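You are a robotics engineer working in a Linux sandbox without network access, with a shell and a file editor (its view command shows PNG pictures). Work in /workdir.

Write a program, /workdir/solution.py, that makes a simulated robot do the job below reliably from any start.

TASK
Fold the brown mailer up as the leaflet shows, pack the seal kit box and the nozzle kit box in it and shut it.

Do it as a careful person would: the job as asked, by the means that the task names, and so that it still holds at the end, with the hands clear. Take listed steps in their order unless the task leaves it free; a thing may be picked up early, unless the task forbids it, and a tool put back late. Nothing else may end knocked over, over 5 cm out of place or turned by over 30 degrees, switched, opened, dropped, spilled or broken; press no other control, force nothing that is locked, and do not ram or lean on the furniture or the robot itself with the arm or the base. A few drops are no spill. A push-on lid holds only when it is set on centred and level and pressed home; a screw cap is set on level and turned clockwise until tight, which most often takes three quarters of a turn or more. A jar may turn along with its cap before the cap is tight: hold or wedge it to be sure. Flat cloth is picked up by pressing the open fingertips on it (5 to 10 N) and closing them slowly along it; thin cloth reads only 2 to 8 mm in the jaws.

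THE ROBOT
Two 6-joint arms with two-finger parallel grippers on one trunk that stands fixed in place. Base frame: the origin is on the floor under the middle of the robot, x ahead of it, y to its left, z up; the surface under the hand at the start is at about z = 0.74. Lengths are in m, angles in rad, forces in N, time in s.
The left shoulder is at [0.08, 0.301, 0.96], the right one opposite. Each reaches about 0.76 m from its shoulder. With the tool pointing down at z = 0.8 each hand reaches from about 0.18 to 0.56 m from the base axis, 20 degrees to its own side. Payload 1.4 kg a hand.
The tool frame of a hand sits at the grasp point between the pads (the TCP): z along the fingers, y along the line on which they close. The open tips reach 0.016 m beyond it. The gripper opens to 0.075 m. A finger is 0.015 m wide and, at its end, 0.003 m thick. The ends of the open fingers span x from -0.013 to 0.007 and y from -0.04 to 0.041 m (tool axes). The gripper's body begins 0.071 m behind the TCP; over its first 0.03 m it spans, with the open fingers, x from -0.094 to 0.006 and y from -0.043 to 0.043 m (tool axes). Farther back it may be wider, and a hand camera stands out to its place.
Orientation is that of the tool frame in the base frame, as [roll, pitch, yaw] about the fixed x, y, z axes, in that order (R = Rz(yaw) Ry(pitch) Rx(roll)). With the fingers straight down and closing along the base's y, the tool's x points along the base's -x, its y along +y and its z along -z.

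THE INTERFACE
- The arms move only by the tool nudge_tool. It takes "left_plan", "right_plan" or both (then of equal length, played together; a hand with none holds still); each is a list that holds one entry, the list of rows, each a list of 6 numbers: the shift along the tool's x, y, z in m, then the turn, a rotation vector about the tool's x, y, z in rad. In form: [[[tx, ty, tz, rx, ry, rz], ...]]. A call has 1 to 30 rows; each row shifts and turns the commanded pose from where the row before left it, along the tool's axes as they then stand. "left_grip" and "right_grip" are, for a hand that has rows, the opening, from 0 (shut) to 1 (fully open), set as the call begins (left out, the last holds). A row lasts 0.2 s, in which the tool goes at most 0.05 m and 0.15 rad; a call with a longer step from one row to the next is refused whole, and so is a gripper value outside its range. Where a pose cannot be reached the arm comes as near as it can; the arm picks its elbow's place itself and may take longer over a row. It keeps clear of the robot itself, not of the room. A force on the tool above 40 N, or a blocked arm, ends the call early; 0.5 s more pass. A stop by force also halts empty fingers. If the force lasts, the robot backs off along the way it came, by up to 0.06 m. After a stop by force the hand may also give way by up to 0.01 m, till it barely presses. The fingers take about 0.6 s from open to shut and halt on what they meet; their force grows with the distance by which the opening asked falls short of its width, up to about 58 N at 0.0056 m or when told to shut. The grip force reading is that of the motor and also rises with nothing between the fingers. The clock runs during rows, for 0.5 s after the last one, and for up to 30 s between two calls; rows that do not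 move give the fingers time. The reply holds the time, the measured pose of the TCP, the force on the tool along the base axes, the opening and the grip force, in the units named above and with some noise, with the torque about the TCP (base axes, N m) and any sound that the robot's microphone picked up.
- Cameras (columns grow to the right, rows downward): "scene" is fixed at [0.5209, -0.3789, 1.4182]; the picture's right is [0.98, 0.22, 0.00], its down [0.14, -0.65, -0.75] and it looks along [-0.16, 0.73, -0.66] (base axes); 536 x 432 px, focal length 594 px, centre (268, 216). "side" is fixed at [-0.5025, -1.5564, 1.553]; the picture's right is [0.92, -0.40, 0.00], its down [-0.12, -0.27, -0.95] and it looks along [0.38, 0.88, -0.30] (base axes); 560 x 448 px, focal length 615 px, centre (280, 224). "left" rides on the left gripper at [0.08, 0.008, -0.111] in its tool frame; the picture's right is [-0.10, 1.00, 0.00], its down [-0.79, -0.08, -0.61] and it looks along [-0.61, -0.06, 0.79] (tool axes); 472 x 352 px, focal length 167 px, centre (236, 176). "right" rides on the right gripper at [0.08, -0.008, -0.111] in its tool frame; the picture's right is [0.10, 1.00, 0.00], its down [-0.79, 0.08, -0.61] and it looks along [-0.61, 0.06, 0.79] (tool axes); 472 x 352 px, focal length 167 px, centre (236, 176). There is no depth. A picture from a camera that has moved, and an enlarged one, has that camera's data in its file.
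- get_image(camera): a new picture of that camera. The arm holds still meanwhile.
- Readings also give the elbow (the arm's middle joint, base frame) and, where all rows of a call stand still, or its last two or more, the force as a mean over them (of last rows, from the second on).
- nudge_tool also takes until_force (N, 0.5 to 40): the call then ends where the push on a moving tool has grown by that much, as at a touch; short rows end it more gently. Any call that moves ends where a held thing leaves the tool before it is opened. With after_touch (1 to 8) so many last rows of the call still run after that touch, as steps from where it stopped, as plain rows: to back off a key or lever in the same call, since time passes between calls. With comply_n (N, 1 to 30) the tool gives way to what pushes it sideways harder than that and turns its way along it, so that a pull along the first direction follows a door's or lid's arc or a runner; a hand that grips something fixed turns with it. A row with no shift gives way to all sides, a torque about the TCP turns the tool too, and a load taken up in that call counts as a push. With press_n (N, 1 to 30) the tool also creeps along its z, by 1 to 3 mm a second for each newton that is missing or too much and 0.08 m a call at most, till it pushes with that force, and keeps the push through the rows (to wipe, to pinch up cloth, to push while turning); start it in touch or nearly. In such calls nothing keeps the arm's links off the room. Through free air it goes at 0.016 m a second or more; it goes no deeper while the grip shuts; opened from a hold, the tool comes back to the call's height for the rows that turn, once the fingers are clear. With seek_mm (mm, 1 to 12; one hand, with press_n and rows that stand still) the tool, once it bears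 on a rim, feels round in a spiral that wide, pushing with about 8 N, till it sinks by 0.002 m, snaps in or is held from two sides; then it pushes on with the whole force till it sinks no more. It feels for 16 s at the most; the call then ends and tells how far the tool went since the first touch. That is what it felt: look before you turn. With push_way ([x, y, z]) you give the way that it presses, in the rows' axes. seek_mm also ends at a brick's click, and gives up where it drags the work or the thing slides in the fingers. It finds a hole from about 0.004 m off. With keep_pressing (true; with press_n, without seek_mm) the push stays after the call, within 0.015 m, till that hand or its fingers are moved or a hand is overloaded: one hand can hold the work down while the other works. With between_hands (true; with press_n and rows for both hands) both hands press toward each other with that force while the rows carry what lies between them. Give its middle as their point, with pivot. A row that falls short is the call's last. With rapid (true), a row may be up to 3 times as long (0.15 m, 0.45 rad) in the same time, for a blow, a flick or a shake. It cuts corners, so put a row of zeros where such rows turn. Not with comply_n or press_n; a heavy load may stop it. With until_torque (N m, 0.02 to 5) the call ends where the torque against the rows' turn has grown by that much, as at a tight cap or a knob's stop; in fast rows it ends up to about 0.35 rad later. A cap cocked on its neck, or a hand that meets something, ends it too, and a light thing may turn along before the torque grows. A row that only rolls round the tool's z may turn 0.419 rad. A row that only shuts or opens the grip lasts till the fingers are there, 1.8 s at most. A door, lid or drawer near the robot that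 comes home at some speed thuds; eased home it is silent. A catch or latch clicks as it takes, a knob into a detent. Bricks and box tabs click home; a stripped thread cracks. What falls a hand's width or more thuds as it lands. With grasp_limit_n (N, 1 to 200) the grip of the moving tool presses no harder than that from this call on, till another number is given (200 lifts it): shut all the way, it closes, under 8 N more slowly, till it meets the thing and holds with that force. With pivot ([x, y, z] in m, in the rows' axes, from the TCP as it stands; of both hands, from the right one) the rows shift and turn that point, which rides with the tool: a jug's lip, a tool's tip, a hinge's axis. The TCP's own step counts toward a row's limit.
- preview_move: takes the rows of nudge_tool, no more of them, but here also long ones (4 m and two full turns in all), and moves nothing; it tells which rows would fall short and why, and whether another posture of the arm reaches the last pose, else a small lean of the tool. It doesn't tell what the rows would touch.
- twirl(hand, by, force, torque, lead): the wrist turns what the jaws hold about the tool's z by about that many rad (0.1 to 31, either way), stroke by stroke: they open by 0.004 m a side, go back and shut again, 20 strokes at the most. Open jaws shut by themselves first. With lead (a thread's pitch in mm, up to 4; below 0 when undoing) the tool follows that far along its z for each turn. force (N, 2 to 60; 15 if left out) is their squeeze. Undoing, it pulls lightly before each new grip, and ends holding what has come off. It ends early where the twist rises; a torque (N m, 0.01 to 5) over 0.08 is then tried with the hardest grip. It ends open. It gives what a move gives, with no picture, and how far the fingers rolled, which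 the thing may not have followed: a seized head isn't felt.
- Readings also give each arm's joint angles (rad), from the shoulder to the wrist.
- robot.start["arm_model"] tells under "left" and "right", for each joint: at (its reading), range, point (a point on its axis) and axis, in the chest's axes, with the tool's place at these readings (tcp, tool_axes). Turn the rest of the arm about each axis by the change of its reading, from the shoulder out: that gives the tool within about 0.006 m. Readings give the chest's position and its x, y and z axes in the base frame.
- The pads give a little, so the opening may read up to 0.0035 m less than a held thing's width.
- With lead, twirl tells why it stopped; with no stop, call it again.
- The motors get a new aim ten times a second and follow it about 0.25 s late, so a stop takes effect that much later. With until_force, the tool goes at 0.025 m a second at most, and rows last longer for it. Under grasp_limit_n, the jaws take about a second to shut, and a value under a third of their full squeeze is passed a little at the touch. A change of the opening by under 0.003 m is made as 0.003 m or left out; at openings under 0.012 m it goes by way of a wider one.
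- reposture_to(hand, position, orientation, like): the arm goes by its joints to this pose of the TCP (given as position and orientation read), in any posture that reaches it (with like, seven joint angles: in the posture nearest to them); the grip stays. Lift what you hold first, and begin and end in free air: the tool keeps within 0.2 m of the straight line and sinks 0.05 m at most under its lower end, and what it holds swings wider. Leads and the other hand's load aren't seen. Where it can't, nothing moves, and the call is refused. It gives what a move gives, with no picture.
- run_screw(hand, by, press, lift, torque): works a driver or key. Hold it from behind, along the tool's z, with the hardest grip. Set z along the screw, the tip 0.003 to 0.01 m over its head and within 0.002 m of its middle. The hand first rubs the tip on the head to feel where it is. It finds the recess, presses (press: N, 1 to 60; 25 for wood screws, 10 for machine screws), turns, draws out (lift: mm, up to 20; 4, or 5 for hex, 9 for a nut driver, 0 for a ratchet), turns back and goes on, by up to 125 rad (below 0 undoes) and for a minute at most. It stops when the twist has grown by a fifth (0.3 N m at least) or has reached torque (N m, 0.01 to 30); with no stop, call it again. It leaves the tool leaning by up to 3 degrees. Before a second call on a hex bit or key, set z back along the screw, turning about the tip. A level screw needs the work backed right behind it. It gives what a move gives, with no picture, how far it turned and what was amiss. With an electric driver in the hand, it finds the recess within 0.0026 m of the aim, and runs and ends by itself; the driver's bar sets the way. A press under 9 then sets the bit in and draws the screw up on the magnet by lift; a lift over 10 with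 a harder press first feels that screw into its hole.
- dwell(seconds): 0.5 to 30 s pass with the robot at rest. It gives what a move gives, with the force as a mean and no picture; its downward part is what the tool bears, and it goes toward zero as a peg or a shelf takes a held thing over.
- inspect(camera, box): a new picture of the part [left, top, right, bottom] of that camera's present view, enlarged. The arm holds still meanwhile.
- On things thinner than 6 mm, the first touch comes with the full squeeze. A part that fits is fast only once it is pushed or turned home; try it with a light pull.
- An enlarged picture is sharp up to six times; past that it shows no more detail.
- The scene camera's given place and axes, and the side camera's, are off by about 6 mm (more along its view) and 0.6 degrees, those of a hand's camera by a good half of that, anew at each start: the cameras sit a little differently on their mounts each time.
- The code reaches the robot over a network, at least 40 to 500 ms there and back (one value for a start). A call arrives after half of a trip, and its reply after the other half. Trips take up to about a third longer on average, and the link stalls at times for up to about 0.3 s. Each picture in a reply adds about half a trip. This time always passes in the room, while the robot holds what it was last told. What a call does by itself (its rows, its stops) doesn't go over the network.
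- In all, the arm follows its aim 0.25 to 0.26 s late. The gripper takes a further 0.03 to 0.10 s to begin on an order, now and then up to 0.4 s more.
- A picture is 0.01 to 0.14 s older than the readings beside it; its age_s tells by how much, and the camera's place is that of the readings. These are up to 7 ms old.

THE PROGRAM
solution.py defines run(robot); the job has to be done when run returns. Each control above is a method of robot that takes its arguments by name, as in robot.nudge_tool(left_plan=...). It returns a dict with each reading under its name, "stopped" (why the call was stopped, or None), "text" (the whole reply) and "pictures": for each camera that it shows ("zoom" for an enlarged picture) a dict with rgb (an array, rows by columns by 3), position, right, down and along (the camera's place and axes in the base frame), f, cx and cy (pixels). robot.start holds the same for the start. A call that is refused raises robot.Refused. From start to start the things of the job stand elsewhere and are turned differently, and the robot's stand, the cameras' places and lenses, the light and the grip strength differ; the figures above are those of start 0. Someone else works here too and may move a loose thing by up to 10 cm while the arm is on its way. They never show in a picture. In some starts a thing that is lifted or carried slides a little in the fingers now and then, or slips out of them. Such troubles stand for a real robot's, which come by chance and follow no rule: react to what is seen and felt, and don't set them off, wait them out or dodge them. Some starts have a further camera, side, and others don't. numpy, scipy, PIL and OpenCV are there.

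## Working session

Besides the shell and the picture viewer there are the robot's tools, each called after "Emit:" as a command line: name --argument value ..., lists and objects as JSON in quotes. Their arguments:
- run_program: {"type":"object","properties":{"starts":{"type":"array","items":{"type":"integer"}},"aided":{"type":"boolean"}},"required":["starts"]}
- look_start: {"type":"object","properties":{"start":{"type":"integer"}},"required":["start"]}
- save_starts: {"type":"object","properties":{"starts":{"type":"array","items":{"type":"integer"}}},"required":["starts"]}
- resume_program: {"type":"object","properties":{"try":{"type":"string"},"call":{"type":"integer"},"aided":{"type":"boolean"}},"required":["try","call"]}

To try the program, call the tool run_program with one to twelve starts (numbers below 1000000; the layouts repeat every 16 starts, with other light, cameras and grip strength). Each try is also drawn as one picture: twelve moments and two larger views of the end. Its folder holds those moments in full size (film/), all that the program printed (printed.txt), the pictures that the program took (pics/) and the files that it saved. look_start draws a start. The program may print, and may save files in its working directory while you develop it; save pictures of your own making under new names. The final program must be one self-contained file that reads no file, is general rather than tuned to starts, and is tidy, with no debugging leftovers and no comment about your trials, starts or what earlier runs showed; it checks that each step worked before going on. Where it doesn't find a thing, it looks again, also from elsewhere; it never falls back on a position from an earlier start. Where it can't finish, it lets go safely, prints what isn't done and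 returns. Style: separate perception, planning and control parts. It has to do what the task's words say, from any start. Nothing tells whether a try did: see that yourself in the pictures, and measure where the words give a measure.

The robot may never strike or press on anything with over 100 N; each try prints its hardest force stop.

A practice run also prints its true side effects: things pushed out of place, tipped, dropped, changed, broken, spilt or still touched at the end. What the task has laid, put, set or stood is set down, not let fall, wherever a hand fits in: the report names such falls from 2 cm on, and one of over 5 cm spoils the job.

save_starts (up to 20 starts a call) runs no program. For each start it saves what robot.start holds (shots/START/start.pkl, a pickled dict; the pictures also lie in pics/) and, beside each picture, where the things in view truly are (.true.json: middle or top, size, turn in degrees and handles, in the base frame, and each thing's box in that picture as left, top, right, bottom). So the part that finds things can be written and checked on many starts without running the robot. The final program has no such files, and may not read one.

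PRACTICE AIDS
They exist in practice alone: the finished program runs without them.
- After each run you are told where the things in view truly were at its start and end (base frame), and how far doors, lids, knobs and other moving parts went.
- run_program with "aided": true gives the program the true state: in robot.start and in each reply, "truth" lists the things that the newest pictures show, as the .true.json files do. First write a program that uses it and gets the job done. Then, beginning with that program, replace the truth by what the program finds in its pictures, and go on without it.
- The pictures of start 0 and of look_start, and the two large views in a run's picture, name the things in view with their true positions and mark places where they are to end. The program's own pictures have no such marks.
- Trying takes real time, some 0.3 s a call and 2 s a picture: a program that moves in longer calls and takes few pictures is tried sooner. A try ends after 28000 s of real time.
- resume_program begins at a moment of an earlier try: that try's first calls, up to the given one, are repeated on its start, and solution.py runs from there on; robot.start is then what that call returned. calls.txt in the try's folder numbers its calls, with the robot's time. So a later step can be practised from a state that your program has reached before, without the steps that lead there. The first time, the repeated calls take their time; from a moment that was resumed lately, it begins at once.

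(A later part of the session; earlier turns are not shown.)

```bash
cd /workdir; cat p/g_strokes.py
```

```text
# ======================================================================================
# Planning: the strokes that fold the card
# ======================================================================================

def sprung_back(bend):
    """The angle at which a crease comes to rest after being held at this one."""
    return .65 * max(min(bend, 140) - 12, 0)


@dataclass
class Roll:
    """One hand raises a flap: a finger pins the card behind the crease while the other carries the edge round."""
    flap: str
    length: float           # from the crease to the edge that is pushed
    spots: tuple            # places along the crease
    start: float
    roll: float
    held: tuple
    gap: float = 4.5

    def __post_init__(self):
        edge = self.length * vec(cos(self.start), sin(self.start))
        self.first_roll = -2.3 if self.start < 5 else 0.0
        self.behind = np.sqrt((FULL_OPENING - self.gap) ** 2 - 0) - edge[0]
        self.height = self.length * sin(self.start - self.first_roll) - self.behind * sin(self.first_roll)

    def angle(self, roll):
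        return min(140, roll + np.degrees(np.arcsin(min(1, (self.height + self.behind * sin(roll)) / self.length))))

    def opening(self, roll):
        return self.behind * cos(roll) + self.length * cos(self.angle(roll) - roll)

    def tool(self, notes, roll, opening, height=0.0):
        """The hand's pose, and the point of it that pins the card."""
        panel = PANELS[self.flap]
        spot, flip, pitch = (np.asarray(notes[name]) for name in ("spot", "flip", "pitch"))
        across = np.multiply.outer(flip, panel.axis)
        upright = pose(axes=np.stack([across, np.cross(-Z, across), np.broadcast_to(-Z, across.shape)], -1))
        pin = np.stack([TIP_HALF_WIDTH * np.sign(pitch), -np.sign(upright[..., :3, 1] @ panel.out) * opening / 2, 0 * flip], -1)
        on_card = panel.pivot - self.behind * panel.out + np.multiply.outer(spot, np.abs(panel.axis)) + (BOARD / 2 + height) * Z
        return pose(on_card) @ turn(panel.axis, roll) @ upright @ turn(Y, -pitch) @ pose(-pin), pin

    def strokes(self, angles):
        notes = dict(zip(("spot", "flip", "pitch"), grid(self.spots, (1, -1), np.arange(-40, 46, 5))))
        rolls = np.linspace(self.first_roll, self.roll, 4)
        stations = [(rolls[0], FULL_OPENING, 30, self.start), (rolls[0], FULL_OPENING, 0, self.start)]
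        stations += [(roll, self.opening(roll), 0, self.angle(roll)) for roll in rolls[1:]]
        stations += [(self.roll * .9, FULL_OPENING, 5, max(self.start, sprung_back(self.angle(self.roll))))]
        return Strokes(np.stack([self.tool(notes, *station[:3])[0] for station in stations], 1),
                       [station[1] for station in stations], [{**angles, self.flap: station[3]} for station in stations],
                       (notes["pitch"] / 35) ** 2, held=self.held, notes=notes)


@lru_cache
def attitudes(most_lean=60):
    """Hand orientations all round, leaning up to so far from straight down, with their leans."""
    rows = [(lean, toward, roll) for lean in np.arange(0, most_lean + 1, 10.0)
            for toward in np.linspace(0, 360, max(1, round(28 * sin(lean))), endpoint=False) for roll in range(0, 360, 15)]
    lean, toward, roll = np.array(rows).T
    return turn(heading(toward + 90), lean) @ turn(Z, roll) @ TOOL_DOWN, lean


def crease_moment(flap, angle, rest):
    """What it takes to hold a crease at this angle, in N mm."""
    panel = PANELS[flap]
    length = np.ptp(panel.outline[np.abs((panel.outline - panel.hinge) @ panel.outward) < 2] @ panel.axis[:2])
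    return .022 * length * max(0, min(angle, 140) - max(rest, sprung_back(angle)))


def tip_against(axes, point, normal):
    """Hand poses with these axes at which the shut fingertips touch a face at `point`, from the side of its `normal`."""
    local = np.einsum("...ij,...i->...j", axes[..., :3, :3], normal)
    corner = -np.clip(local * 8, -1, 1) * (TIP_HALF_WIDTH, TIP_THICKNESS, 0)
    return pose(point, axes) @ pose(-corner)


def tips_first(tools, normals):
    """Whether the fingers stand off from a face with this normal, so that only their tips can touch it."""
    edges = unit(vec((0, .17, -1), (0, -.17, -1), (-.8, .17, -1), (-.8, -.17, -1)))
    return (np.einsum("...ij,...i->...j", tools[..., :3, :3], normals) @ edges.T).min(-1) > 0


@dataclass
class Sweep:
    """The shut fingertips push a flap round its crease while the other hand holds the card down."""
    flap: str
    spots: tuple            # where to push, as points of the flat blank
    start: float
    end: float
    follows: tuple          # by what part of the flap's angle the hand may turn along
    side: int = -1          # -1 to push the flap's outer face, 1 the inner
    most_lean: float = 60

    def contact(self, angles, spot, angle):
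        """The point pushed and the normal of the face there."""
        place = panel_poses({**angles, self.flap: angle})[self.flap]
        return apply(place, np.concatenate([spot, spot[..., :1] * 0 + BOARD / 2 * (1 + self.side)], -1)), self.side * place[:3, 2]

    def tool(self, notes, angles, angle, gap=0.0):
        point, normal = self.contact(angles, notes["spot"], angle)
        axis = panel_poses(angles)[self.flap][:3, :3] @ PANELS[self.flap].axis
        return tip_against(turn(axis, notes["follow"] * (angle - self.start)) @ notes["axes"], point + gap * normal, normal)

    def force(self, notes, angles, angle):
        panel = PANELS[self.flap]
        lever = (notes["spot"] - panel.hinge) @ panel.outward
        return -crease_moment(self.flap, angle, self.start) / lever * self.contact(angles, notes["spot"], angle)[1]

    def strokes(self, angles):
        axes, lean = attitudes(self.most_lean)
        which, spot, follow = grid(range(len(axes)), range(len(self.spots)), self.follows)
        notes = {"axes": axes[which.astype(int)], "spot": vec(*self.spots)[spot.astype(int)], "follow": follow}
        stations = [(self.start, 8)] + [(angle, 0) for angle in np.linspace(self.start, self.end, 5)]
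        tools = np.stack([self.tool(notes, angles, *station) for station in stations], 1)
        normals = np.array([self.contact(angles, notes["spot"], angle)[1] for angle, _ in stations])
        strokes = Strokes(tools, 0, [{**angles, self.flap: angle} for angle, _ in stations],
                          (1 + tools[:, :, 2, 2]).mean(1) + .2 * spot, touched=(self.flap,), notes=notes)
        return strokes[tips_first(tools, normals).all(1)]


@dataclass
class Swing:
    """One hand takes a wing by its faces and swings the back wall over, while the table bears the floor."""
    side: str
    angles: dict
    end: float = 145
    LID_STOP = -22          # the lid's crease bends back no farther

    def state(self, angle, tilt):
        wing, start = self.side + " wing", self.angles["back"]
        along = np.clip((angle - start) / 35, 0, 1)
        return {**self.angles, "back": angle, "lid": self.angles["lid"] * (1 - along) + self.LID_STOP * along,
                wing: self.angles[wing] + tilt * (1 - along)}

    def tool(self, notes, state):
        s = SIDES[self.side]
        inward = -heading(notes["slant"]) * (s, 1, 1)
        normal = np.multiply.outer(notes["flip"], Z)
        grasp = pose(np.stack([s * notes["x"], notes["y"], notes["y"] * 0 + BOARD / 2], -1),
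                     np.stack([np.cross(normal, inward), normal, inward], -1))
        return panel_poses(state)[self.side + " wing"] @ grasp

    def strokes(self, tilt):
        notes = dict(zip(("x", "y", "slant", "flip"), grid((88, 100), (150, 160, 170, 180), np.arange(-10, 61, 10), (1, -1))))
        notes["tilt"] = np.full(len(notes["x"]), float(tilt))
        start = self.angles["back"]
        states = [self.state(start, 0)] + [self.state(angle, tilt) for angle in np.linspace(start, self.end, 6)]
        tools = np.stack([self.tool(notes, self.state(start, tilt)) @ pose(-45 * Z)] + [self.tool(notes, state) for state in states[1:]], 1)
        middle = inverse(self.tool(notes, {})) @ (SIDES[self.side] * 115, 170, 0, 1)
        return Strokes(tools, [26, 26] + [BOARD] * 5, states, (notes["x"] - 88) / 40 + (tilt / 18) ** 2 + ((middle[:, 0] + 10) / 25) ** 2,
                       held=(self.side + " wing",), notes=notes)


def pins(spots, states, opening=50.0):
    """Ways to hold the card down with both fingertips. Each spot is a place, with a cost for holding there."""
    which, toward, pitch = grid(range(len(spots)), range(0, 360, 15), (-30, -15, 0, 15, 30, 42))
    x, y, cost = vec(*spots)[which.astype(int)].T
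    at = np.outer(TIP_HALF_WIDTH * np.sign(pitch), X)
    tools = pose(np.c_[x, y, x * 0 + BOARD]) @ turn(Z, toward) @ TOOL_DOWN @ turn(Y, -pitch) @ pose(-at)
    return Strokes(np.repeat(tools[:, None], len(states), 1), opening, states, cost + (pitch / 45) ** 2,
                   touched=("floor",) + tuple(f"{side} {name}" for side in SIDES for name in ("outer", "top", "inner")), notes={"at": at})


def choose_slide(goal, scene):
    """The hand and the hold on the floor with which the mailer is slid toward `goal`, and how far that gets."""
    holds = pins([(x, y, abs(x) / 100) for x in (-45, 0, 45) for y in (-15, 15)], [scene.angles], 66.0)
    clear = {hand: clear_of_card(holds, hand, scene.contents) for hand in HANDS}
    for part in (1, .7, .5, .3):
        slides = np.array([inverse(scene.mailer) @ blend(scene.mailer, goal, t) for t in np.linspace(0, part, 6)])
        options = []
        for hand, hold in clear.items():
            moved = replace(hold, tools=slides @ hold.tools, openings=hold.openings[0, 0])
            options.append((hand, clear_of_room(within_reach(moved, hand, scene.mailer), hand, scene).best(1)))
        options = [option for option in options if len(option[1])]
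        if options:
            return *min(options, key=lambda option: option[1].cost[0]), blend(scene.mailer, goal, part)
    raise Trouble("no arm can slide the mailer there")


def choose_pair(strokes, holds, scene):
    """The hand and candidate for a stroke, and the candidate for the other hand to hold the card meanwhile."""
    best, least = None, np.inf
    for hand in HANDS:
        options = feasible(strokes, hand, scene)
        holders = feasible(holds, OTHER[hand], scene) if len(options) else []
        log('   options', hand, len(options), options.cost[:1], len(holders))
        for number in np.unique(np.geomspace(1, len(options), 14).astype(int) - 1) if len(holders) else ():
            option = options[number:number + 1]
            if option.cost[0] + holders.cost[0] < least:
                hold = clear_of_arm(holders, OTHER[hand], scene.mailer, swept_points(option, hand, scene.mailer)).best(1)
                if len(hold) and option.cost[0] + hold.cost[0] < least:
                    best, least = (hand, option, hold), option.cost[0] + hold.cost[0]
    if best is None:
        raise Trouble("the arms cannot make the stroke together")
    return best


def choose(kinds, scene):
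    """Of several kinds of stroke, each with its candidates: the kind, the hand and the candidate that do best."""
    options = [(kind, hand, feasible(strokes, hand, scene)[:1]) for kind, strokes in kinds for hand in HANDS]
    options = [option for option in options if len(option[2])]
    if not options:
        raise Trouble("no arm can make the stroke")
    return min(options, key=lambda option: option[2].cost[0])
```

```bash
cd /workdir; cat p/h_control.py p/j_job.py; cat dev/harness.py
```

```text
# ======================================================================================
# Control
# ======================================================================================

@dataclass
class Way:
    """A true pose for a hand in the base frame, and the force that its point `at` is to exert there."""
    tool: np.ndarray
    force: np.ndarray = field(default_factory=lambda: np.zeros(3))
    at: np.ndarray = field(default_factory=lambda: np.zeros(3))

    def toward(self, other, t):
        return Way(blend(self.tool, other.tool, t), self.force + t * (other.force - self.force),
                   self.at + t * (other.at - self.at))


class Arms:
    """Moves the hands along true poses and keeps the newest readings."""
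    MOST_LEAD = (95, 18)    # a command farther ahead of the hand than this counts as a blocked arm

    def __init__(self, robot):
        self.robot, self.reading = robot, robot.start
        self.models = {hand: ArmModel(hand, inverse(self.read(hand)) @ picture_pose(robot.start["pictures"][hand]))
                       for hand in HANDS}
        self.aim = {hand: self.read(hand) for hand in HANDS}
        self.last = {hand: Way(self.tool(hand)) for hand in HANDS}

    def call(self, name, **arguments):
        try:
            reply = getattr(self.robot, name)(**arguments)
        except self.robot.Refused as reason:
            raise Trouble(f"{name} was refused: {reason}") from None
        if "left_position" in reply:
            self.reading = reply
        return reply

    def read(self, hand):
        axes = Rotation.from_euler("xyz", self.reading[hand + "_orientation"]).as_matrix()
        return pose(np.multiply(self.reading[hand + "_position"], 1000), axes) @ pose(TCP_TO_TIP * Z)

    def joints(self, hand):
        return solve(hand, self.read(hand))

    def tool(self, hand):
        return self.models[hand].tool(self.joints(hand))

    def opening(self, hand):
        return self.reading[hand + "_gripper_width"] * 1000

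    def points(self, hand):
        return parts_points(arm_parts(hand, solve(hand, self.tool(hand)), self.opening(hand)))

    def wait(self, seconds):
        self.call("dwell", seconds=seconds)

    def move(self, ways, step=8, swing=7, rest=0, openings=None, **options):
        """Leads each hand through its list of ways, by `step` mm and `swing` degrees a row at the most."""
        rows = {hand: [] for hand in ways}
        for number in range(max(map(len, ways.values()))):
            goals = {hand: path[min(number, len(path) - 1)] for hand, path in ways.items()}
            count = 1 + int(max(max(*np.divide(apart(self.last[hand].tool, goal.tool), (step, swing)),
                                    np.linalg.norm(goal.force - self.last[hand].force) / 5) for hand, goal in goals.items()))
            for hand, goal in goals.items():
                rows[hand] += [self.last[hand].toward(goal, (k + 1) / count) for k in range(count)]
                self.last[hand] = goal
        rows = {hand: path + path[-1:] * rest for hand, path in rows.items()}
        grips = {hand + "_grip": float(np.clip(width / FULL_OPENING, 0, 1)) for hand, width in (openings or {}).items()}
        for first in range(0, max(map(len, rows.values())), 30):
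            plans = {hand + "_plan": [[self.row(hand, way) for way in path[first:first + 30]]] for hand, path in rows.items()}
            reply = self.call("nudge_tool", **plans, **(grips if first == 0 else {}), **options)
            if reply["stopped"] or "out of reach" in reply["text"]:
                for hand in ways:
                    self.aim[hand], self.last[hand] = self.read(hand), Way(self.tool(hand))
                raise Trouble(f"a move ended early: {reply['stopped'] or 'out of reach'}")

    def row(self, hand, way):
        """The next row of a plan: the step of the commanded TCP toward this way."""
        to_tcp = pose(-TCP_TO_TIP * Z)
        q = self.models[hand].command(way.tool)
        lead = give(hand, q, way.force, way.at)
        goal = forward(hand, q + lead / max(1, *np.divide(apart(forward(hand, q), forward(hand, q + lead)), self.MOST_LEAD)))
        change = inverse(self.aim[hand] @ to_tcp) @ goal @ to_tcp
        shift, swing = place_of(change), to_rotvec(change)
        shift, swing = shift * 49 / max(np.linalg.norm(shift), 49), swing * .149 / max(np.linalg.norm(swing), .149)
        self.aim[hand] = self.aim[hand] @ to_tcp @ pose(shift, from_rotvec(swing)) @ inverse(to_tcp)
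        return [*(shift / 1000).tolist(), *swing.tolist()]

    def grip(self, hand, opening, force=200, rest=3):
        self.move({hand: [self.last[hand]]}, rest=rest, openings={hand: opening}, grasp_limit_n=force)

    def travel(self, hand, goal, opening, scene, load=None):
        """Takes a hand through free air to a pose. Its opening changes on the way, unless it carries a load."""
        def router(width):
            return Router(hand, width, scene, self.points(OTHER[hand]), load)

        leave = router(self.opening(hand)).way_out(solve(hand, self.last[hand].tool))
        if len(leave) > 1:
            self.move({hand: [Way(forward(hand, leave[-1]))]}, step=12)
        if not load and abs(opening - self.opening(hand)) > 3:
            wide = router(max(opening, self.opening(hand))).way_out(leave[-1])
            self.move({hand: [Way(forward(hand, wide[-1]))]}, step=12)
            self.grip(hand, opening, rest=2)
        leave, middle, arrive = router(opening).route(solve(hand, self.last[hand].tool), solve(hand, goal))
        self.move({hand: thin_out([leave[-1], *middle], 25, 7)}, step=25)
        if len(arrive) > 1:
            self.move({hand: [Way(goal)]}, step=10)


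def thin_out(tools, step, swing):
    """Ways through just as many of the poses as keep them within a row of each other."""
    kept = [tools[0]]
    for before, tool in zip(tools, tools[1:]):
        if max(np.divide(apart(kept[-1], tool), (step, swing))) >= 1 and kept[-1] is not before:
            kept.append(before)
    return [Way(tool) for tool in kept + [tools[-1]]]


def picture_pose(picture):
    u, _, v = np.linalg.svd(np.c_[picture["right"], picture["down"], picture["along"]])
    return pose(np.multiply(picture["position"], 1000), u @ v)


# ======================================================================================
# The job
# ======================================================================================

PARKED = {hand: pose((270, -MIRROR[hand] * 360, 1000), TOOL_DOWN) for hand in HANDS}


class Job:
    def __init__(self, arms, scene):
        self.arms, self.scene = arms, scene

    def park(self, *hands):
        for hand in hands:
            if apart(self.arms.last[hand].tool, PARKED[hand])[0] > 5:
                self.arms.travel(hand, PARKED[hand], self.arms.opening(hand), self.scene)

    def roll_up(self, roll, wait=10, squeeze=9, press=22):
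        arms, mailer = self.arms, self.scene.mailer
        _, hand, stroke = choose([(roll, roll.strokes(self.scene.angles))], self.scene)
        notes = {name: values[0] for name, values in stroke.notes.items()}
        log('roll', roll.flap, hand, notes, stroke.cost, 'behind', roll.behind, 'to', roll.angle(roll.roll))

        def way(angle, opening, height=0.0, force=0.0):
            tool, pin = roll.tool(notes, angle, opening, height)
            return Way(mailer @ tool, -force * Z, pin)

        self.park(OTHER[hand])
        first = roll.first_roll
        arms.travel(hand, way(first, FULL_OPENING, 12).tool, FULL_OPENING, self.scene)
        arms.move({hand: [way(first, FULL_OPENING), way(first, FULL_OPENING, 0, press)]}, step=5)
        arms.move({hand: [way(first, roll.opening(first), 0, press)]}, rest=7, openings={hand: 0}, grasp_limit_n=squeeze)
        self.info('pinched')
        arms.move({hand: [way(a, roll.opening(a), 0, press) for a in np.linspace(first, roll.roll, 7)[1:]]}, swing=4, rest=1)
        arms.wait(wait)
        self.snap('rolled')
        arms.move({hand: [way(roll.roll * .9, FULL_OPENING, 0, press / 2)]}, step=15, rest=1, openings={hand: FULL_OPENING},
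                  grasp_limit_n=200)
        arms.move({hand: [way(roll.roll * .8, FULL_OPENING, 6), way(roll.roll * .2, FULL_OPENING, 12), way(0, FULL_OPENING, 25)]})
        self.scene.angles[roll.flap] = sprung_back(roll.angle(roll.roll) - 8 if roll.start < 33 else 140)
        self.look()
        self.snap('released')

    def hold_down(self, hand, hold, press=14):
        tool, at = self.scene.mailer @ hold.tools[0, 0], hold.notes["at"][0]
        self.arms.travel(hand, pose(10 * Z) @ tool, hold.openings[0, 0], self.scene)
        self.arms.move({hand: [Way(tool, at=at), Way(tool, -press * Z, at)]}, step=5)

    def let_go(self, hand):
        tool = self.arms.last[hand].tool
        self.arms.move({hand: [Way(tool), Way(pose(10 * Z) @ tool)]})

    def sweep(self, sweep, spots, wait=10, beyond=10, watch=0):
        arms, mailer, angles = self.arms, self.scene.mailer, dict(self.scene.angles)
        strokes = sweep.strokes(angles)
        hand, stroke, hold = choose_pair(strokes, pins(spots, strokes.states[1::2]), self.scene)
        notes = {name: values[0] for name, values in stroke.notes.items()}
        log('sweep', sweep.flap, hand, notes['spot'], notes['follow'], 'z', notes['axes'][:3, 2], 'x', notes['axes'][:3, 0], stroke.cost, 'hold', place_of(hold.tools[0, 0]), hold.tools[0, 0, :3, 0], hold.cost)

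        def way(angle, gap=0.0):
            return Way(mailer @ sweep.tool(notes, angles, angle, gap), mailer[:3, :3] @ sweep.force(notes, angles, angle))

        self.park(*HANDS)
        self.hold_down(OTHER[hand], hold)
        arms.travel(hand, way(sweep.start, 8).tool, 0, self.scene)
        self.info('ready')
        path = np.linspace(sweep.start, sweep.end + beyond, 13)
        for part in np.array_split(path, watch or 1):
            arms.move({hand: [way(angle) for angle in part]}, step=5)
            if watch: self.snap(f'{part[-1]:.0f}')
        arms.wait(wait)
        self.snap('held')
        arms.move({hand: [Way(way(angle).tool) for angle in np.linspace(sweep.end, sprung_back(sweep.end), 4)] + [Way(way(sprung_back(sweep.end), 8).tool)]}, step=5)
        self.scene.angles[sweep.flap] = sprung_back(sweep.end)
        self.look()
        self.snap('released')
        self.let_go(OTHER[hand])

    def swing_back(self, watch=0):
        arms, mailer = self.arms, self.scene.mailer
        swings = [Swing(side, dict(self.scene.angles)) for side in SIDES]
        swing, hand, stroke = choose([(swing, swing.strokes(tilt)) for swing in swings for tilt in (0, 8, 16, 22)], self.scene)
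        notes = {name: values[0] for name, values in stroke.notes.items()}
        log('swing', swing.side, hand, notes, stroke.cost)

        def way(angle, press=0.0):
            return Way(mailer @ swing.tool(notes, swing.state(angle, notes["tilt"])), -press * Z)

        start = swing.angles["back"]
        self.park(OTHER[hand])
        arms.travel(hand, mailer @ stroke.tools[0, 0], stroke.openings[0, 0], self.scene)
        arms.move({hand: [way(start)]}, step=6)
        self.snap('ready')
        arms.grip(hand, 0, 30, rest=5)
        self.snap('gripped')
        path = np.linspace(start, swing.end, 13)[1:]
        for part in np.array_split(path, watch or 1):
            arms.move({hand: [way(angle, 3 * min(1, (angle - start) / 60)) for angle in part]}, step=8, swing=5)
            if watch: self.snap(f'{part[-1]:.0f}')
        arms.wait(10)
        rested = {**swing.state(85, 0), "lid": -8}
        arms.move({hand: [way(angle, 2) for angle in np.linspace(swing.end, 100, 5)] + [Way(mailer @ swing.tool(notes, rested))]}, step=8, swing=5)
        self.snap('back')
        arms.grip(hand, 30)
        arms.move({hand: [Way(arms.last[hand].tool @ pose(-60 * Z))]})
        self.scene.angles.update(back=82, lid=-8)
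        self.look()
        self.snap('released')

    def slide(self, goal, press=8):
        arms, start = self.arms, self.scene.mailer
        hand, hold, goal = choose_slide(goal, self.scene)
        log('slide', hand, place_of(hold.tools[0, 0]), hold.tools[0, 0, :3, 0], hold.cost)
        self.park(OTHER[hand])
        self.hold_down(hand, hold, press)
        grip, at = inverse(start) @ arms.tool(hand), hold.notes["at"][0]
        pull = -press * Z
        arms.move({hand: [Way(blend(start, goal, t) @ hold.tools[0, 0], pull, at) for t in np.linspace(0, 1, 7)[1:]]}, step=8, swing=3)
        for _ in range(3):
            miss = place_of(goal @ grip - arms.tool(hand)) * (1, 1, 0)
            log('   miss', miss)
            if np.linalg.norm(miss) > 3:
                pull = pull + miss * .25
                arms.move({hand: [Way(goal @ hold.tools[0, 0], pull, at)]}, rest=2)
        self.scene.mailer = arms.tool(hand) @ inverse(grip)
        self.scene.mailer = on_table(*place_of(self.scene.mailer)[:2], yaw_of(self.scene.mailer))
        arms.move({hand: [Way(self.scene.mailer @ hold.tools[0, 0], -press * Z, at)]})
        self.let_go(hand)
        self.snap('slid')
        self.look()
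        log('   at', place_of(self.scene.mailer), yaw_of(self.scene.mailer))


# ---------------- development harness (aided) ----------------
import pickle,base64,zlib,time,traceback
np.set_printoptions(precision=1,suppress=True,linewidth=200,legacy='1.25')
LOG=open('log.txt','w')
def log(*a): print(*[round(float(x),2) if isinstance(x,(float,np.floating)) else x for x in a],file=LOG,flush=True)
TNAME={'front wall':'front','back wall':'back','lid':'lid','tuck flap':'tuck'}
for _s in SIDES: TNAME.update({f'{_s} front ear':f'{_s} front ear',f'{_s} back ear':f'{_s} back ear',f'{_s} outer wall':f'{_s} outer',f'{_s} wall top':f'{_s} top',f'{_s} inner wall':f'{_s} inner',f'{_s} lid wing':f'{_s} wing'})
def short(n): return ''.join(w[0] for w in n.split()) if ' ' in n else n
class Dev:
    n=0; k=0; things={}; tilt=0; cams={}
_call=Arms.call
def call(self,name,**kw):
    r=_call(self,name,**kw); Dev.n+=1
    extra=[l for l in r['text'].split('\n') if not l.startswith(('time','left_','right_','chest','stops so')) and 'joints allow' not in l]
    if extra and name in('nudge_tool','dwell'): log('   !',Dev.n,' | '.join(extra)[:300])
    return r
Arms.call=call
def absorb(truth,scene):
    pts=[];M=None
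    for t in truth:
        n=t['name']
        if n=='brown mailer': M=t
        elif n[13:] in TNAME:
            p=TNAME[n[13:]]; scene.angles[p]=t['now']
            if p in('front','back','left outer','right outer','left top','right top','lid','tuck'): pts.append((p,np.array(t['pivot'])*1000))
        elif 'mailer' not in n and 'centre' in t: Dev.things[n if 'kit' in n else n+str(np.round(t['centre'][:2],2))]=t
    if M is None: return
    P=panel_poses(scene.angles); Dev.tilt=M['tilt']
    A=np.array([[0,0,0]]+[apply(P[p],PANELS[p].pivot) for p,_ in pts]); B=np.array([np.array(M['centre'])*1000]+[b for _,b in pts])
    x=least_squares(lambda x:np.r_[(apply(on_table(*x),A)-B)[:,:2].ravel(),wrap(x[2]-M['yaw'])],[*B[0,:2],M['yaw']],loss='soft_l1').x
    scene.mailer=on_table(*x)
def true_ground(kits=True):
    C=Ground.centres(); H=np.zeros(Ground.SHAPE)
    for n,t in Dev.things.items():
        if 'kit' in n and t['foot_top_z'][0]>.7415: continue
        d=(C-np.array(t['centre'][:2])*1000)@turn(Z,t['yaw'])[:2,:2]
        H[(abs(d)<np.array(t['size'][:2])*500+3).all(-1)]=t['foot_top_z'][1]*1000-740
    u=C@unit(vec(1,-1)); H=np.maximum(H,np.clip((u-LEAF)*3.5,0,270))
    return Ground(H,u>LEAF-455)
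LEAF=615
def look(self):
    tr=[]
    for c in Dev.cams: tr+=self.arms.call('get_image',camera=c)['truth']
    absorb(tr,self.scene); self.scene.ground=true_ground()
def info(self,lab=''):
    a=self.arms; Mi=inverse(self.scene.mailer)
    log(f'[{Dev.n}]',lab,*[f"{h[0].upper()} {place_of(Mi@a.tool(h))} err{Mi[:3,:3]@place_of(a.tool(h)-a.last[h].tool)} F{Mi[:3,:3]@a.reading[h+'_contact_force']} w{a.opening(h):.1f}" for h in HANDS if a.tool(h)[2,3]<990])
def snap(self,lab,cams=('side',),c=(0,30,50),half=170):
    self.info(lab); sc=Scene(self.scene.mailer,{},None); tr=[]
    for cam in cams:
        if cam in HANDS: r=self.arms.call('get_image',camera=cam); im=r['pictures'][cam]['rgb']
        else:
            T,f,W,H=Dev.cams[cam]; d=apply(inverse(T)@self.scene.mailer,vec(*c)); u=vec(W,H)/2+f*d[:2]/d[2]; hw=f*half/d[2]
            r=self.arms.call('inspect',camera=cam,box=[int(max(0,u[0]-hw)),int(max(0,u[1]-hw*.8)),int(min(W,u[0]+hw)),int(min(H,u[1]+hw*.8))]); im=r['pictures']['zoom']['rgb']
        im=cv2.resize(im,(480,384),interpolation=cv2.INTER_AREA); cv2.putText(im,f'{Dev.n} {lab}',(4,18),0,.6,(255,255,0),2)
        cv2.imwrite(f's{Dev.k:03d}.png',im[...,::-1]); Dev.k+=1; tr+=r.get('truth',[])
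    absorb(tr,sc); D=inverse(self.scene.mailer)@sc.mailer
    log('      ',f'dM={np.r_[place_of(D)[:2],yaw_of(D)]} tilt={Dev.tilt}',' '.join(f'{short(k)}={v:.0f}' for k,v in sc.angles.items() if abs(v)>.9))
def save(self,name):
    a=self.arms
    pickle.dump(dict(n=Dev.n,things=Dev.things,cams=Dev.cams,aim=a.aim,last={h:w.__dict__ for h,w in a.last.items()},models={h:m.__dict__ for h,m in a.models.items()},
        mailer=self.scene.mailer,angles=self.scene.angles,contents=self.scene.contents,w={h:a.opening(h) for h in HANDS}),open(name+'.st','wb'))
    M=self.scene.mailer; log('SAVED',name,'call',Dev.n,'mailer',np.r_[place_of(M)[:2],yaw_of(M)])
Job.look,Job.info,Job.snap,Job.save=look,info,snap,save
def setup(robot):
    if STATE:
        d=pickle.loads(zlib.decompress(base64.b64decode(STATE))); a=Arms.__new__(Arms); a.robot,a.reading=robot,robot.start
        Dev.n,Dev.things,Dev.cams=d['n'],d['things'],d['cams']; a.aim=d['aim']; a.last={h:Way(**w) for h,w in d['last'].items()}; a.models={}
        for h,m in d['models'].items(): a.models[h]=ArmModel(h,None); a.models[h].__dict__.update(m)
        j=Job(a,Scene(d['mailer'],d['angles'],true_ground(),d['contents']))
        if 'left_position' not in a.reading: a.wait(.5)
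        return j
    a=Arms(robot)
    for h in HANDS:
        x,cp,cR=map(np.array,MODELS[h]); x[6:9]*=1000; x[11:13]*=1000; x[19:22]*=1000
        a.models[h]=ArmModel(h,pose(cp*1000-16*Z,cR)); a.models[h].values=x; a.last[h]=Way(a.tool(h))
    Dev.cams={k:(picture_pose(p),p['f'],p['rgb'].shape[1],p['rgb'].shape[0]) for k,p in robot.start['pictures'].items() if k not in HANDS}
    s=Scene(None,dict.fromkeys(PANELS,0.),None); absorb(robot.start['truth'],s); s.ground=true_ground()
    return Job(a,s)
def run(robot):
    j=setup(robot); t=time.time()
    try: main(j)
    except Exception as e: log('ABORT',traceback.format_exc()[-500:] if not isinstance(e,Trouble) else e); j.snap('abort',('side','scene'))
    log('took',time.time()-t)
```

View /workdir/start0/pics/000_scene.png

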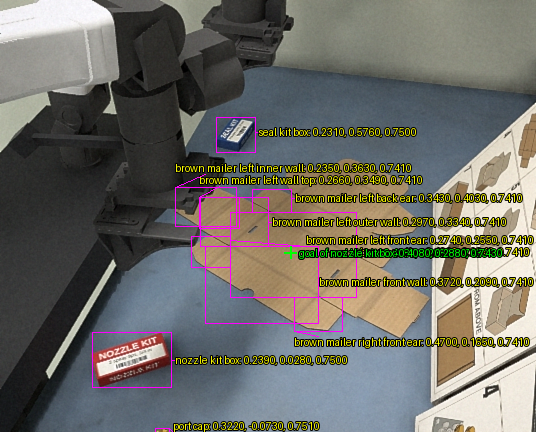

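```bash
cd /workdir; cat b.py sh.py dry.py w/lib.py dev/e1.py dev/e2.py; ls runs | tail -5; ls w; cat shots/9/pics/000_scene.true.json | python3 -c "
import json,sys
d=json.load(sys.stdin)
for t in (d if isinstance(d,list) else d['things']): print(json.dumps(t)[:420])" | head -30
```

```text
#!/usr/bin/env python3
"""b.py EXP [state] : p/*.py + dev/harness.py + dev/EXP.py -> solution.py"""
import sys,pickle,base64,zlib,py_compile,glob,os
src=''.join(open(f).read() for f in sorted(glob.glob('/workdir/p/[a-z]_*.py')))
S=pickle.load(open('/workdir/w/models.pkl','rb')); st=int(os.environ.get('ST',9))
src+='MODELS='+repr({h:[a.tolist() for a in S[st,h]] for h in('left','right')})+'\n'
src+='STATE='+(repr(base64.b64encode(zlib.compress(open(sys.argv[2],'rb').read()))) if len(sys.argv)>2 else 'None')+'\n'
open('/workdir/solution.py','w').write(src+open('/workdir/dev/harness.py').read()+open(f'/workdir/dev/{sys.argv[1]}.py').read()); py_compile.compile('/workdir/solution.py',doraise=True)
#!/usr/bin/env python3
import sys,glob,cv2,numpy as np
d=sorted(glob.glob('/workdir/runs/*'))[-1]; print(d)
try: print(open(d+'/log.txt').read()[-7000:])
except Exception as e: print(e)
f=sorted(glob.glob(d+'/s[0-9]*.png')); n=int(sys.argv[1]) if len(sys.argv)>1 else 4
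if len(sys.argv)>2: f=eval('f['+sys.argv[2]+']')
if f:
    ims=[cv2.imread(x) for x in f]; ims+=[ims[0]*0]*(-len(ims)%n)
    im=np.vstack([np.hstack(ims[i:i+n]) for i in range(0,len(ims),n)]); k=min(1,1500/max(im.shape[:2]))
    cv2.imwrite('/workdir/w/a.png',cv2.resize((255*(im/255.)**.8).astype('u1'),None,fx=k,fy=k,interpolation=cv2.INTER_AREA))
#!/usr/bin/env python3
"""kinematic dry run of solution.py (card does not move unless EXPECT sets it)"""
import sys,pickle,os
os.chdir('/tmp'); exec(compile(open('/workdir/solution.py').read(),'/workdir/solution.py','exec'))
sys.path.insert(0,'/workdir/w'); import truth
class Fake:
    class Refused(Exception): pass
    def __init__(s,st):
        s.start=pickle.load(open(f'/workdir/shots/{st}/start.pkl','rb')); s.start['truth']=list(truth.things(st).values()); s.w={h:.075 for h in HANDS}
        s.c={h:pose(np.array(s.start[h+'_position'])*1000,Rotation.from_euler('xyz',s.start[h+'_orientation']).as_matrix()) for h in HANDS}
        if STATE:
            d=pickle.loads(zlib.decompress(base64.b64decode(STATE))); s.c={h:d['aim'][h]@pose(-16*Z) for h in HANDS}; s.w={h:w/1000 for h,w in d['w'].items()}; s.start.update(s.rep())
    def rep(s):
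        r={'truth':[],'stopped':None,'text':'time','pictures':{k:{'rgb':np.zeros((10,10,3),'u1')} for k in('zoom','left','right','scene','side')}}
        for h in HANDS: r.update({h+'_position':place_of(s.c[h])/1000,h+'_orientation':Rotation.from_matrix(s.c[h][:3,:3]).as_euler('xyz'),h+'_contact_force':[0,0,0],h+'_moment':[0,0,0],h+'_gripper_width':s.w[h],h+'_grasp_force':0})
        return r
    def nudge_tool(s,**k):
        for h in HANDS:
            if h+'_grip' in k: s.w[h]=k[h+'_grip']*.075
            for row in k.get(h+'_plan',[[]])[0]: s.c[h]=s.c[h]@pose(np.array(row[:3])*1000,from_rotvec(row[3:]))
        return s.rep()
    def __getattr__(s,n): return lambda **k: s.rep()
DRY=True
run(Fake(int(os.environ.get('ST',9))))
print(''.join(l for l in open('/tmp/log.txt') if not l.startswith(('[','     '))))
import glob
for f in sorted(glob.glob('/workdir/p/[a-z]_*.py')): exec(compile(open(f).read(),f,'exec'))
np.set_printoptions(precision=1,suppress=True,linewidth=200)
BH=('floor','back','left outer','right outer','left back ear','right back ear')
def main(j):
    j.park('left','right'); j.look(); A=j.scene.angles
    j.slide(on_table(430,-70,-138)); j.save('slid')
    j.roll_up(Roll('back',59.7,(-104,-100,100,104),0,48,BH))
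    for k in range(4):
        if A['front']>75: break
        j.roll_up(Roll('front',63.1,(-60,-40,40,60),A['front'],(42,55,52,52)[k],('floor','front')))
    j.save('front')
    j.swing_back(watch=4); j.save('back')
def main(j):
    spots=[(x,y,0) for x in(-50,0,50) for y in(-10,20)]+[(-120,0,.3),(-170,0,.5)]
    j.sweep(Sweep('left front ear',((-123,-66),),0,-50,(0,.5),side=1),[(x,y,0) for x in(0,50,110) for y in(-10,20)],wait=5,beyond=0,watch=3)
    j.sweep(Sweep('right front ear',((120,-66),(120,-74)),0,140,(0,.35,.7)),spots,watch=3)
    j.save('ear')
023_start9
024_start9
025_start9
026_start9
027_start9
a.png
all_left.png
all_right.png
all_scene.png
all_side.png
b.png
cal.pkl
e1.py
fmap.py
geo.py
grip.py
k0.py
leaf.png
lib.py
maps.py
models.pkl
ortho.png
ortho.py
ortho_raw.png
outline.py
prev.pkl
t1.py
t2.py
t3.py
t4.py
t5.py
t6.py
t7.py
t8.py
truth.py
{"name": "brown mailer", "centre": [0.389, -0.088, 0.741], "size": [0.176, 0.103, 0.003], "yaw": -99.0, "tilt": 0, "foot_top_z": [0.74, 0.743], "box": [247, 230, 353, 317]}
{"name": "seal kit box", "centre": [0.572, 0.161, 0.75], "size": [0.085, 0.048, 0.02], "yaw": -174.0, "tilt": 0, "foot_top_z": [0.74, 0.76], "box": [112, 255, 162, 304]}
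{"name": "brown mailer inside", "top": [0.393, -0.089, 0.743], "size": [0.132, 0.076], "yaw": -99.0}
{"name": "nozzle kit box", "centre": [0.255, -0.316, 0.75], "size": [0.095, 0.042, 0.02], "yaw": -52.0, "tilt": 0, "foot_top_z": [0.74, 0.76], "box": [419, 225, 447, 276]}
{"name": "brown mailer right wall top", "centre": [0.365, -0.241, 0.741], "moves": "turns", "axis": [-0.99, 0.16, 0.0], "pivot": [0.366, -0.238, 0.741], "now": -0.0, "shut_open": [90.0, 0.0], "box": [350, 216, 381, 254]}
{"name": "brown mailer right inner wall", "centre": [0.36, -0.275, 0.741], "handles": [[0.356, -0.298, 0.741]], "moves": "turns", "axis": [-0.99, 0.16, 0.0], "pivot": [0.365, -0.244, 0.741], "now": -0.0, "shut_open": [90.0, 0.0], "box": [352, 203, 405, 253]}
{"name": "brown mailer right front ear", "centre": [0.292, -0.182, 0.741], "handles": [[0.293, -0.199, 0.741]], "moves": "turns", "axis": [-0.99, 0.16, 0.0], "pivot": [0.293, -0.159, 0.741], "now": -0.0, "shut_open": [90.0, 0.0], "box": [353, 263, 385, 298]}
{"name": "brown mailer right outer wall", "centre": [0.371, -0.207, 0.741], "moves": "turns", "axis": [-0.99, 0.16, 0.0], "pivot": [0.376, -0.175, 0.741], "now": -0.0, "shut_open": [90.0, 0.0], "box": [323, 215, 380, 271]}
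{"name": "brown mailer right back ear", "centre": [0.453, -0.207, 0.741], "handles": [[0.447, -0.223, 0.741]], "moves": "turns", "axis": [-0.99, 0.16, 0.0], "pivot": [0.459, -0.185, 0.741], "now": 0.0, "shut_open": [90.0, 0.0], "box": [306, 204, 339, 230]}
{"name": "brown mailer front wall", "centre": [0.308, -0.075, 0.741], "moves": "turns", "axis": [0.16, 0.99, 0.0], "pivot": [0.338, -0.08, 0.741], "now": 0.0, "shut_open": [90.0, 0.0], "box": [276, 272, 371, 345]}
{"name": "inlet valve", "centre": [0.182, -0.37, 0.753], "size": [0.02, 0.02, 0.026], "yaw": -135.0, "tilt": 0, "foot_top_z": [0.74, 0.766], "box": [474, 253, 487, 267]}
{"name": "inlet valve", "centre": [0.224, -0.412, 0.753], "size": [0.02, 0.02, 0.026], "yaw": -110.0, "tilt": 0, "foot_top_z": [0.74, 0.766], "box": [471, 226, 484, 239]}
{"name": "brown mailer back wall", "centre": [0.471, -0.101, 0.741], "moves": "turns", "axis": [-0.16, -0.99, 0.0], "pivot": [0.44, -0.096, 0.741], "now": -0.0, "shut_open": [90.0, 0.0], "box": [232, 207, 322, 271]}
{"name": "inlet valve", "centre": [0.267, -0.455, 0.753], "size": [0.02, 0.02, 0.026], "yaw": -85.0, "tilt": 0, "foot_top_z": [0.74, 0.766], "box": [468, 203, 479, 213]}
{"name": "brown mailer right lid wing", "centre": [0.536, -0.213, 0.741], "handles": [[0.542, -0.237, 0.741]], "moves": "turns", "axis": [-0.99, 0.16, 0.0], "pivot": [0.538, -0.19, 0.741], "now": 0.0, "shut_open": [90.0, 0.0], "box": [278, 172, 311, 208]}
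{"name": "brown mailer left front ear", "centre": [0.325, 0.031, 0.741], "handles": [[0.332, 0.047, 0.741]], "moves": "turns", "axis": [0.99, -0.16, 0.0], "pivot": [0.32, 0.009, 0.741], "now": -0.0, "shut_open": [90.0, 0.0], "box": [256, 317, 293, 350]}
```

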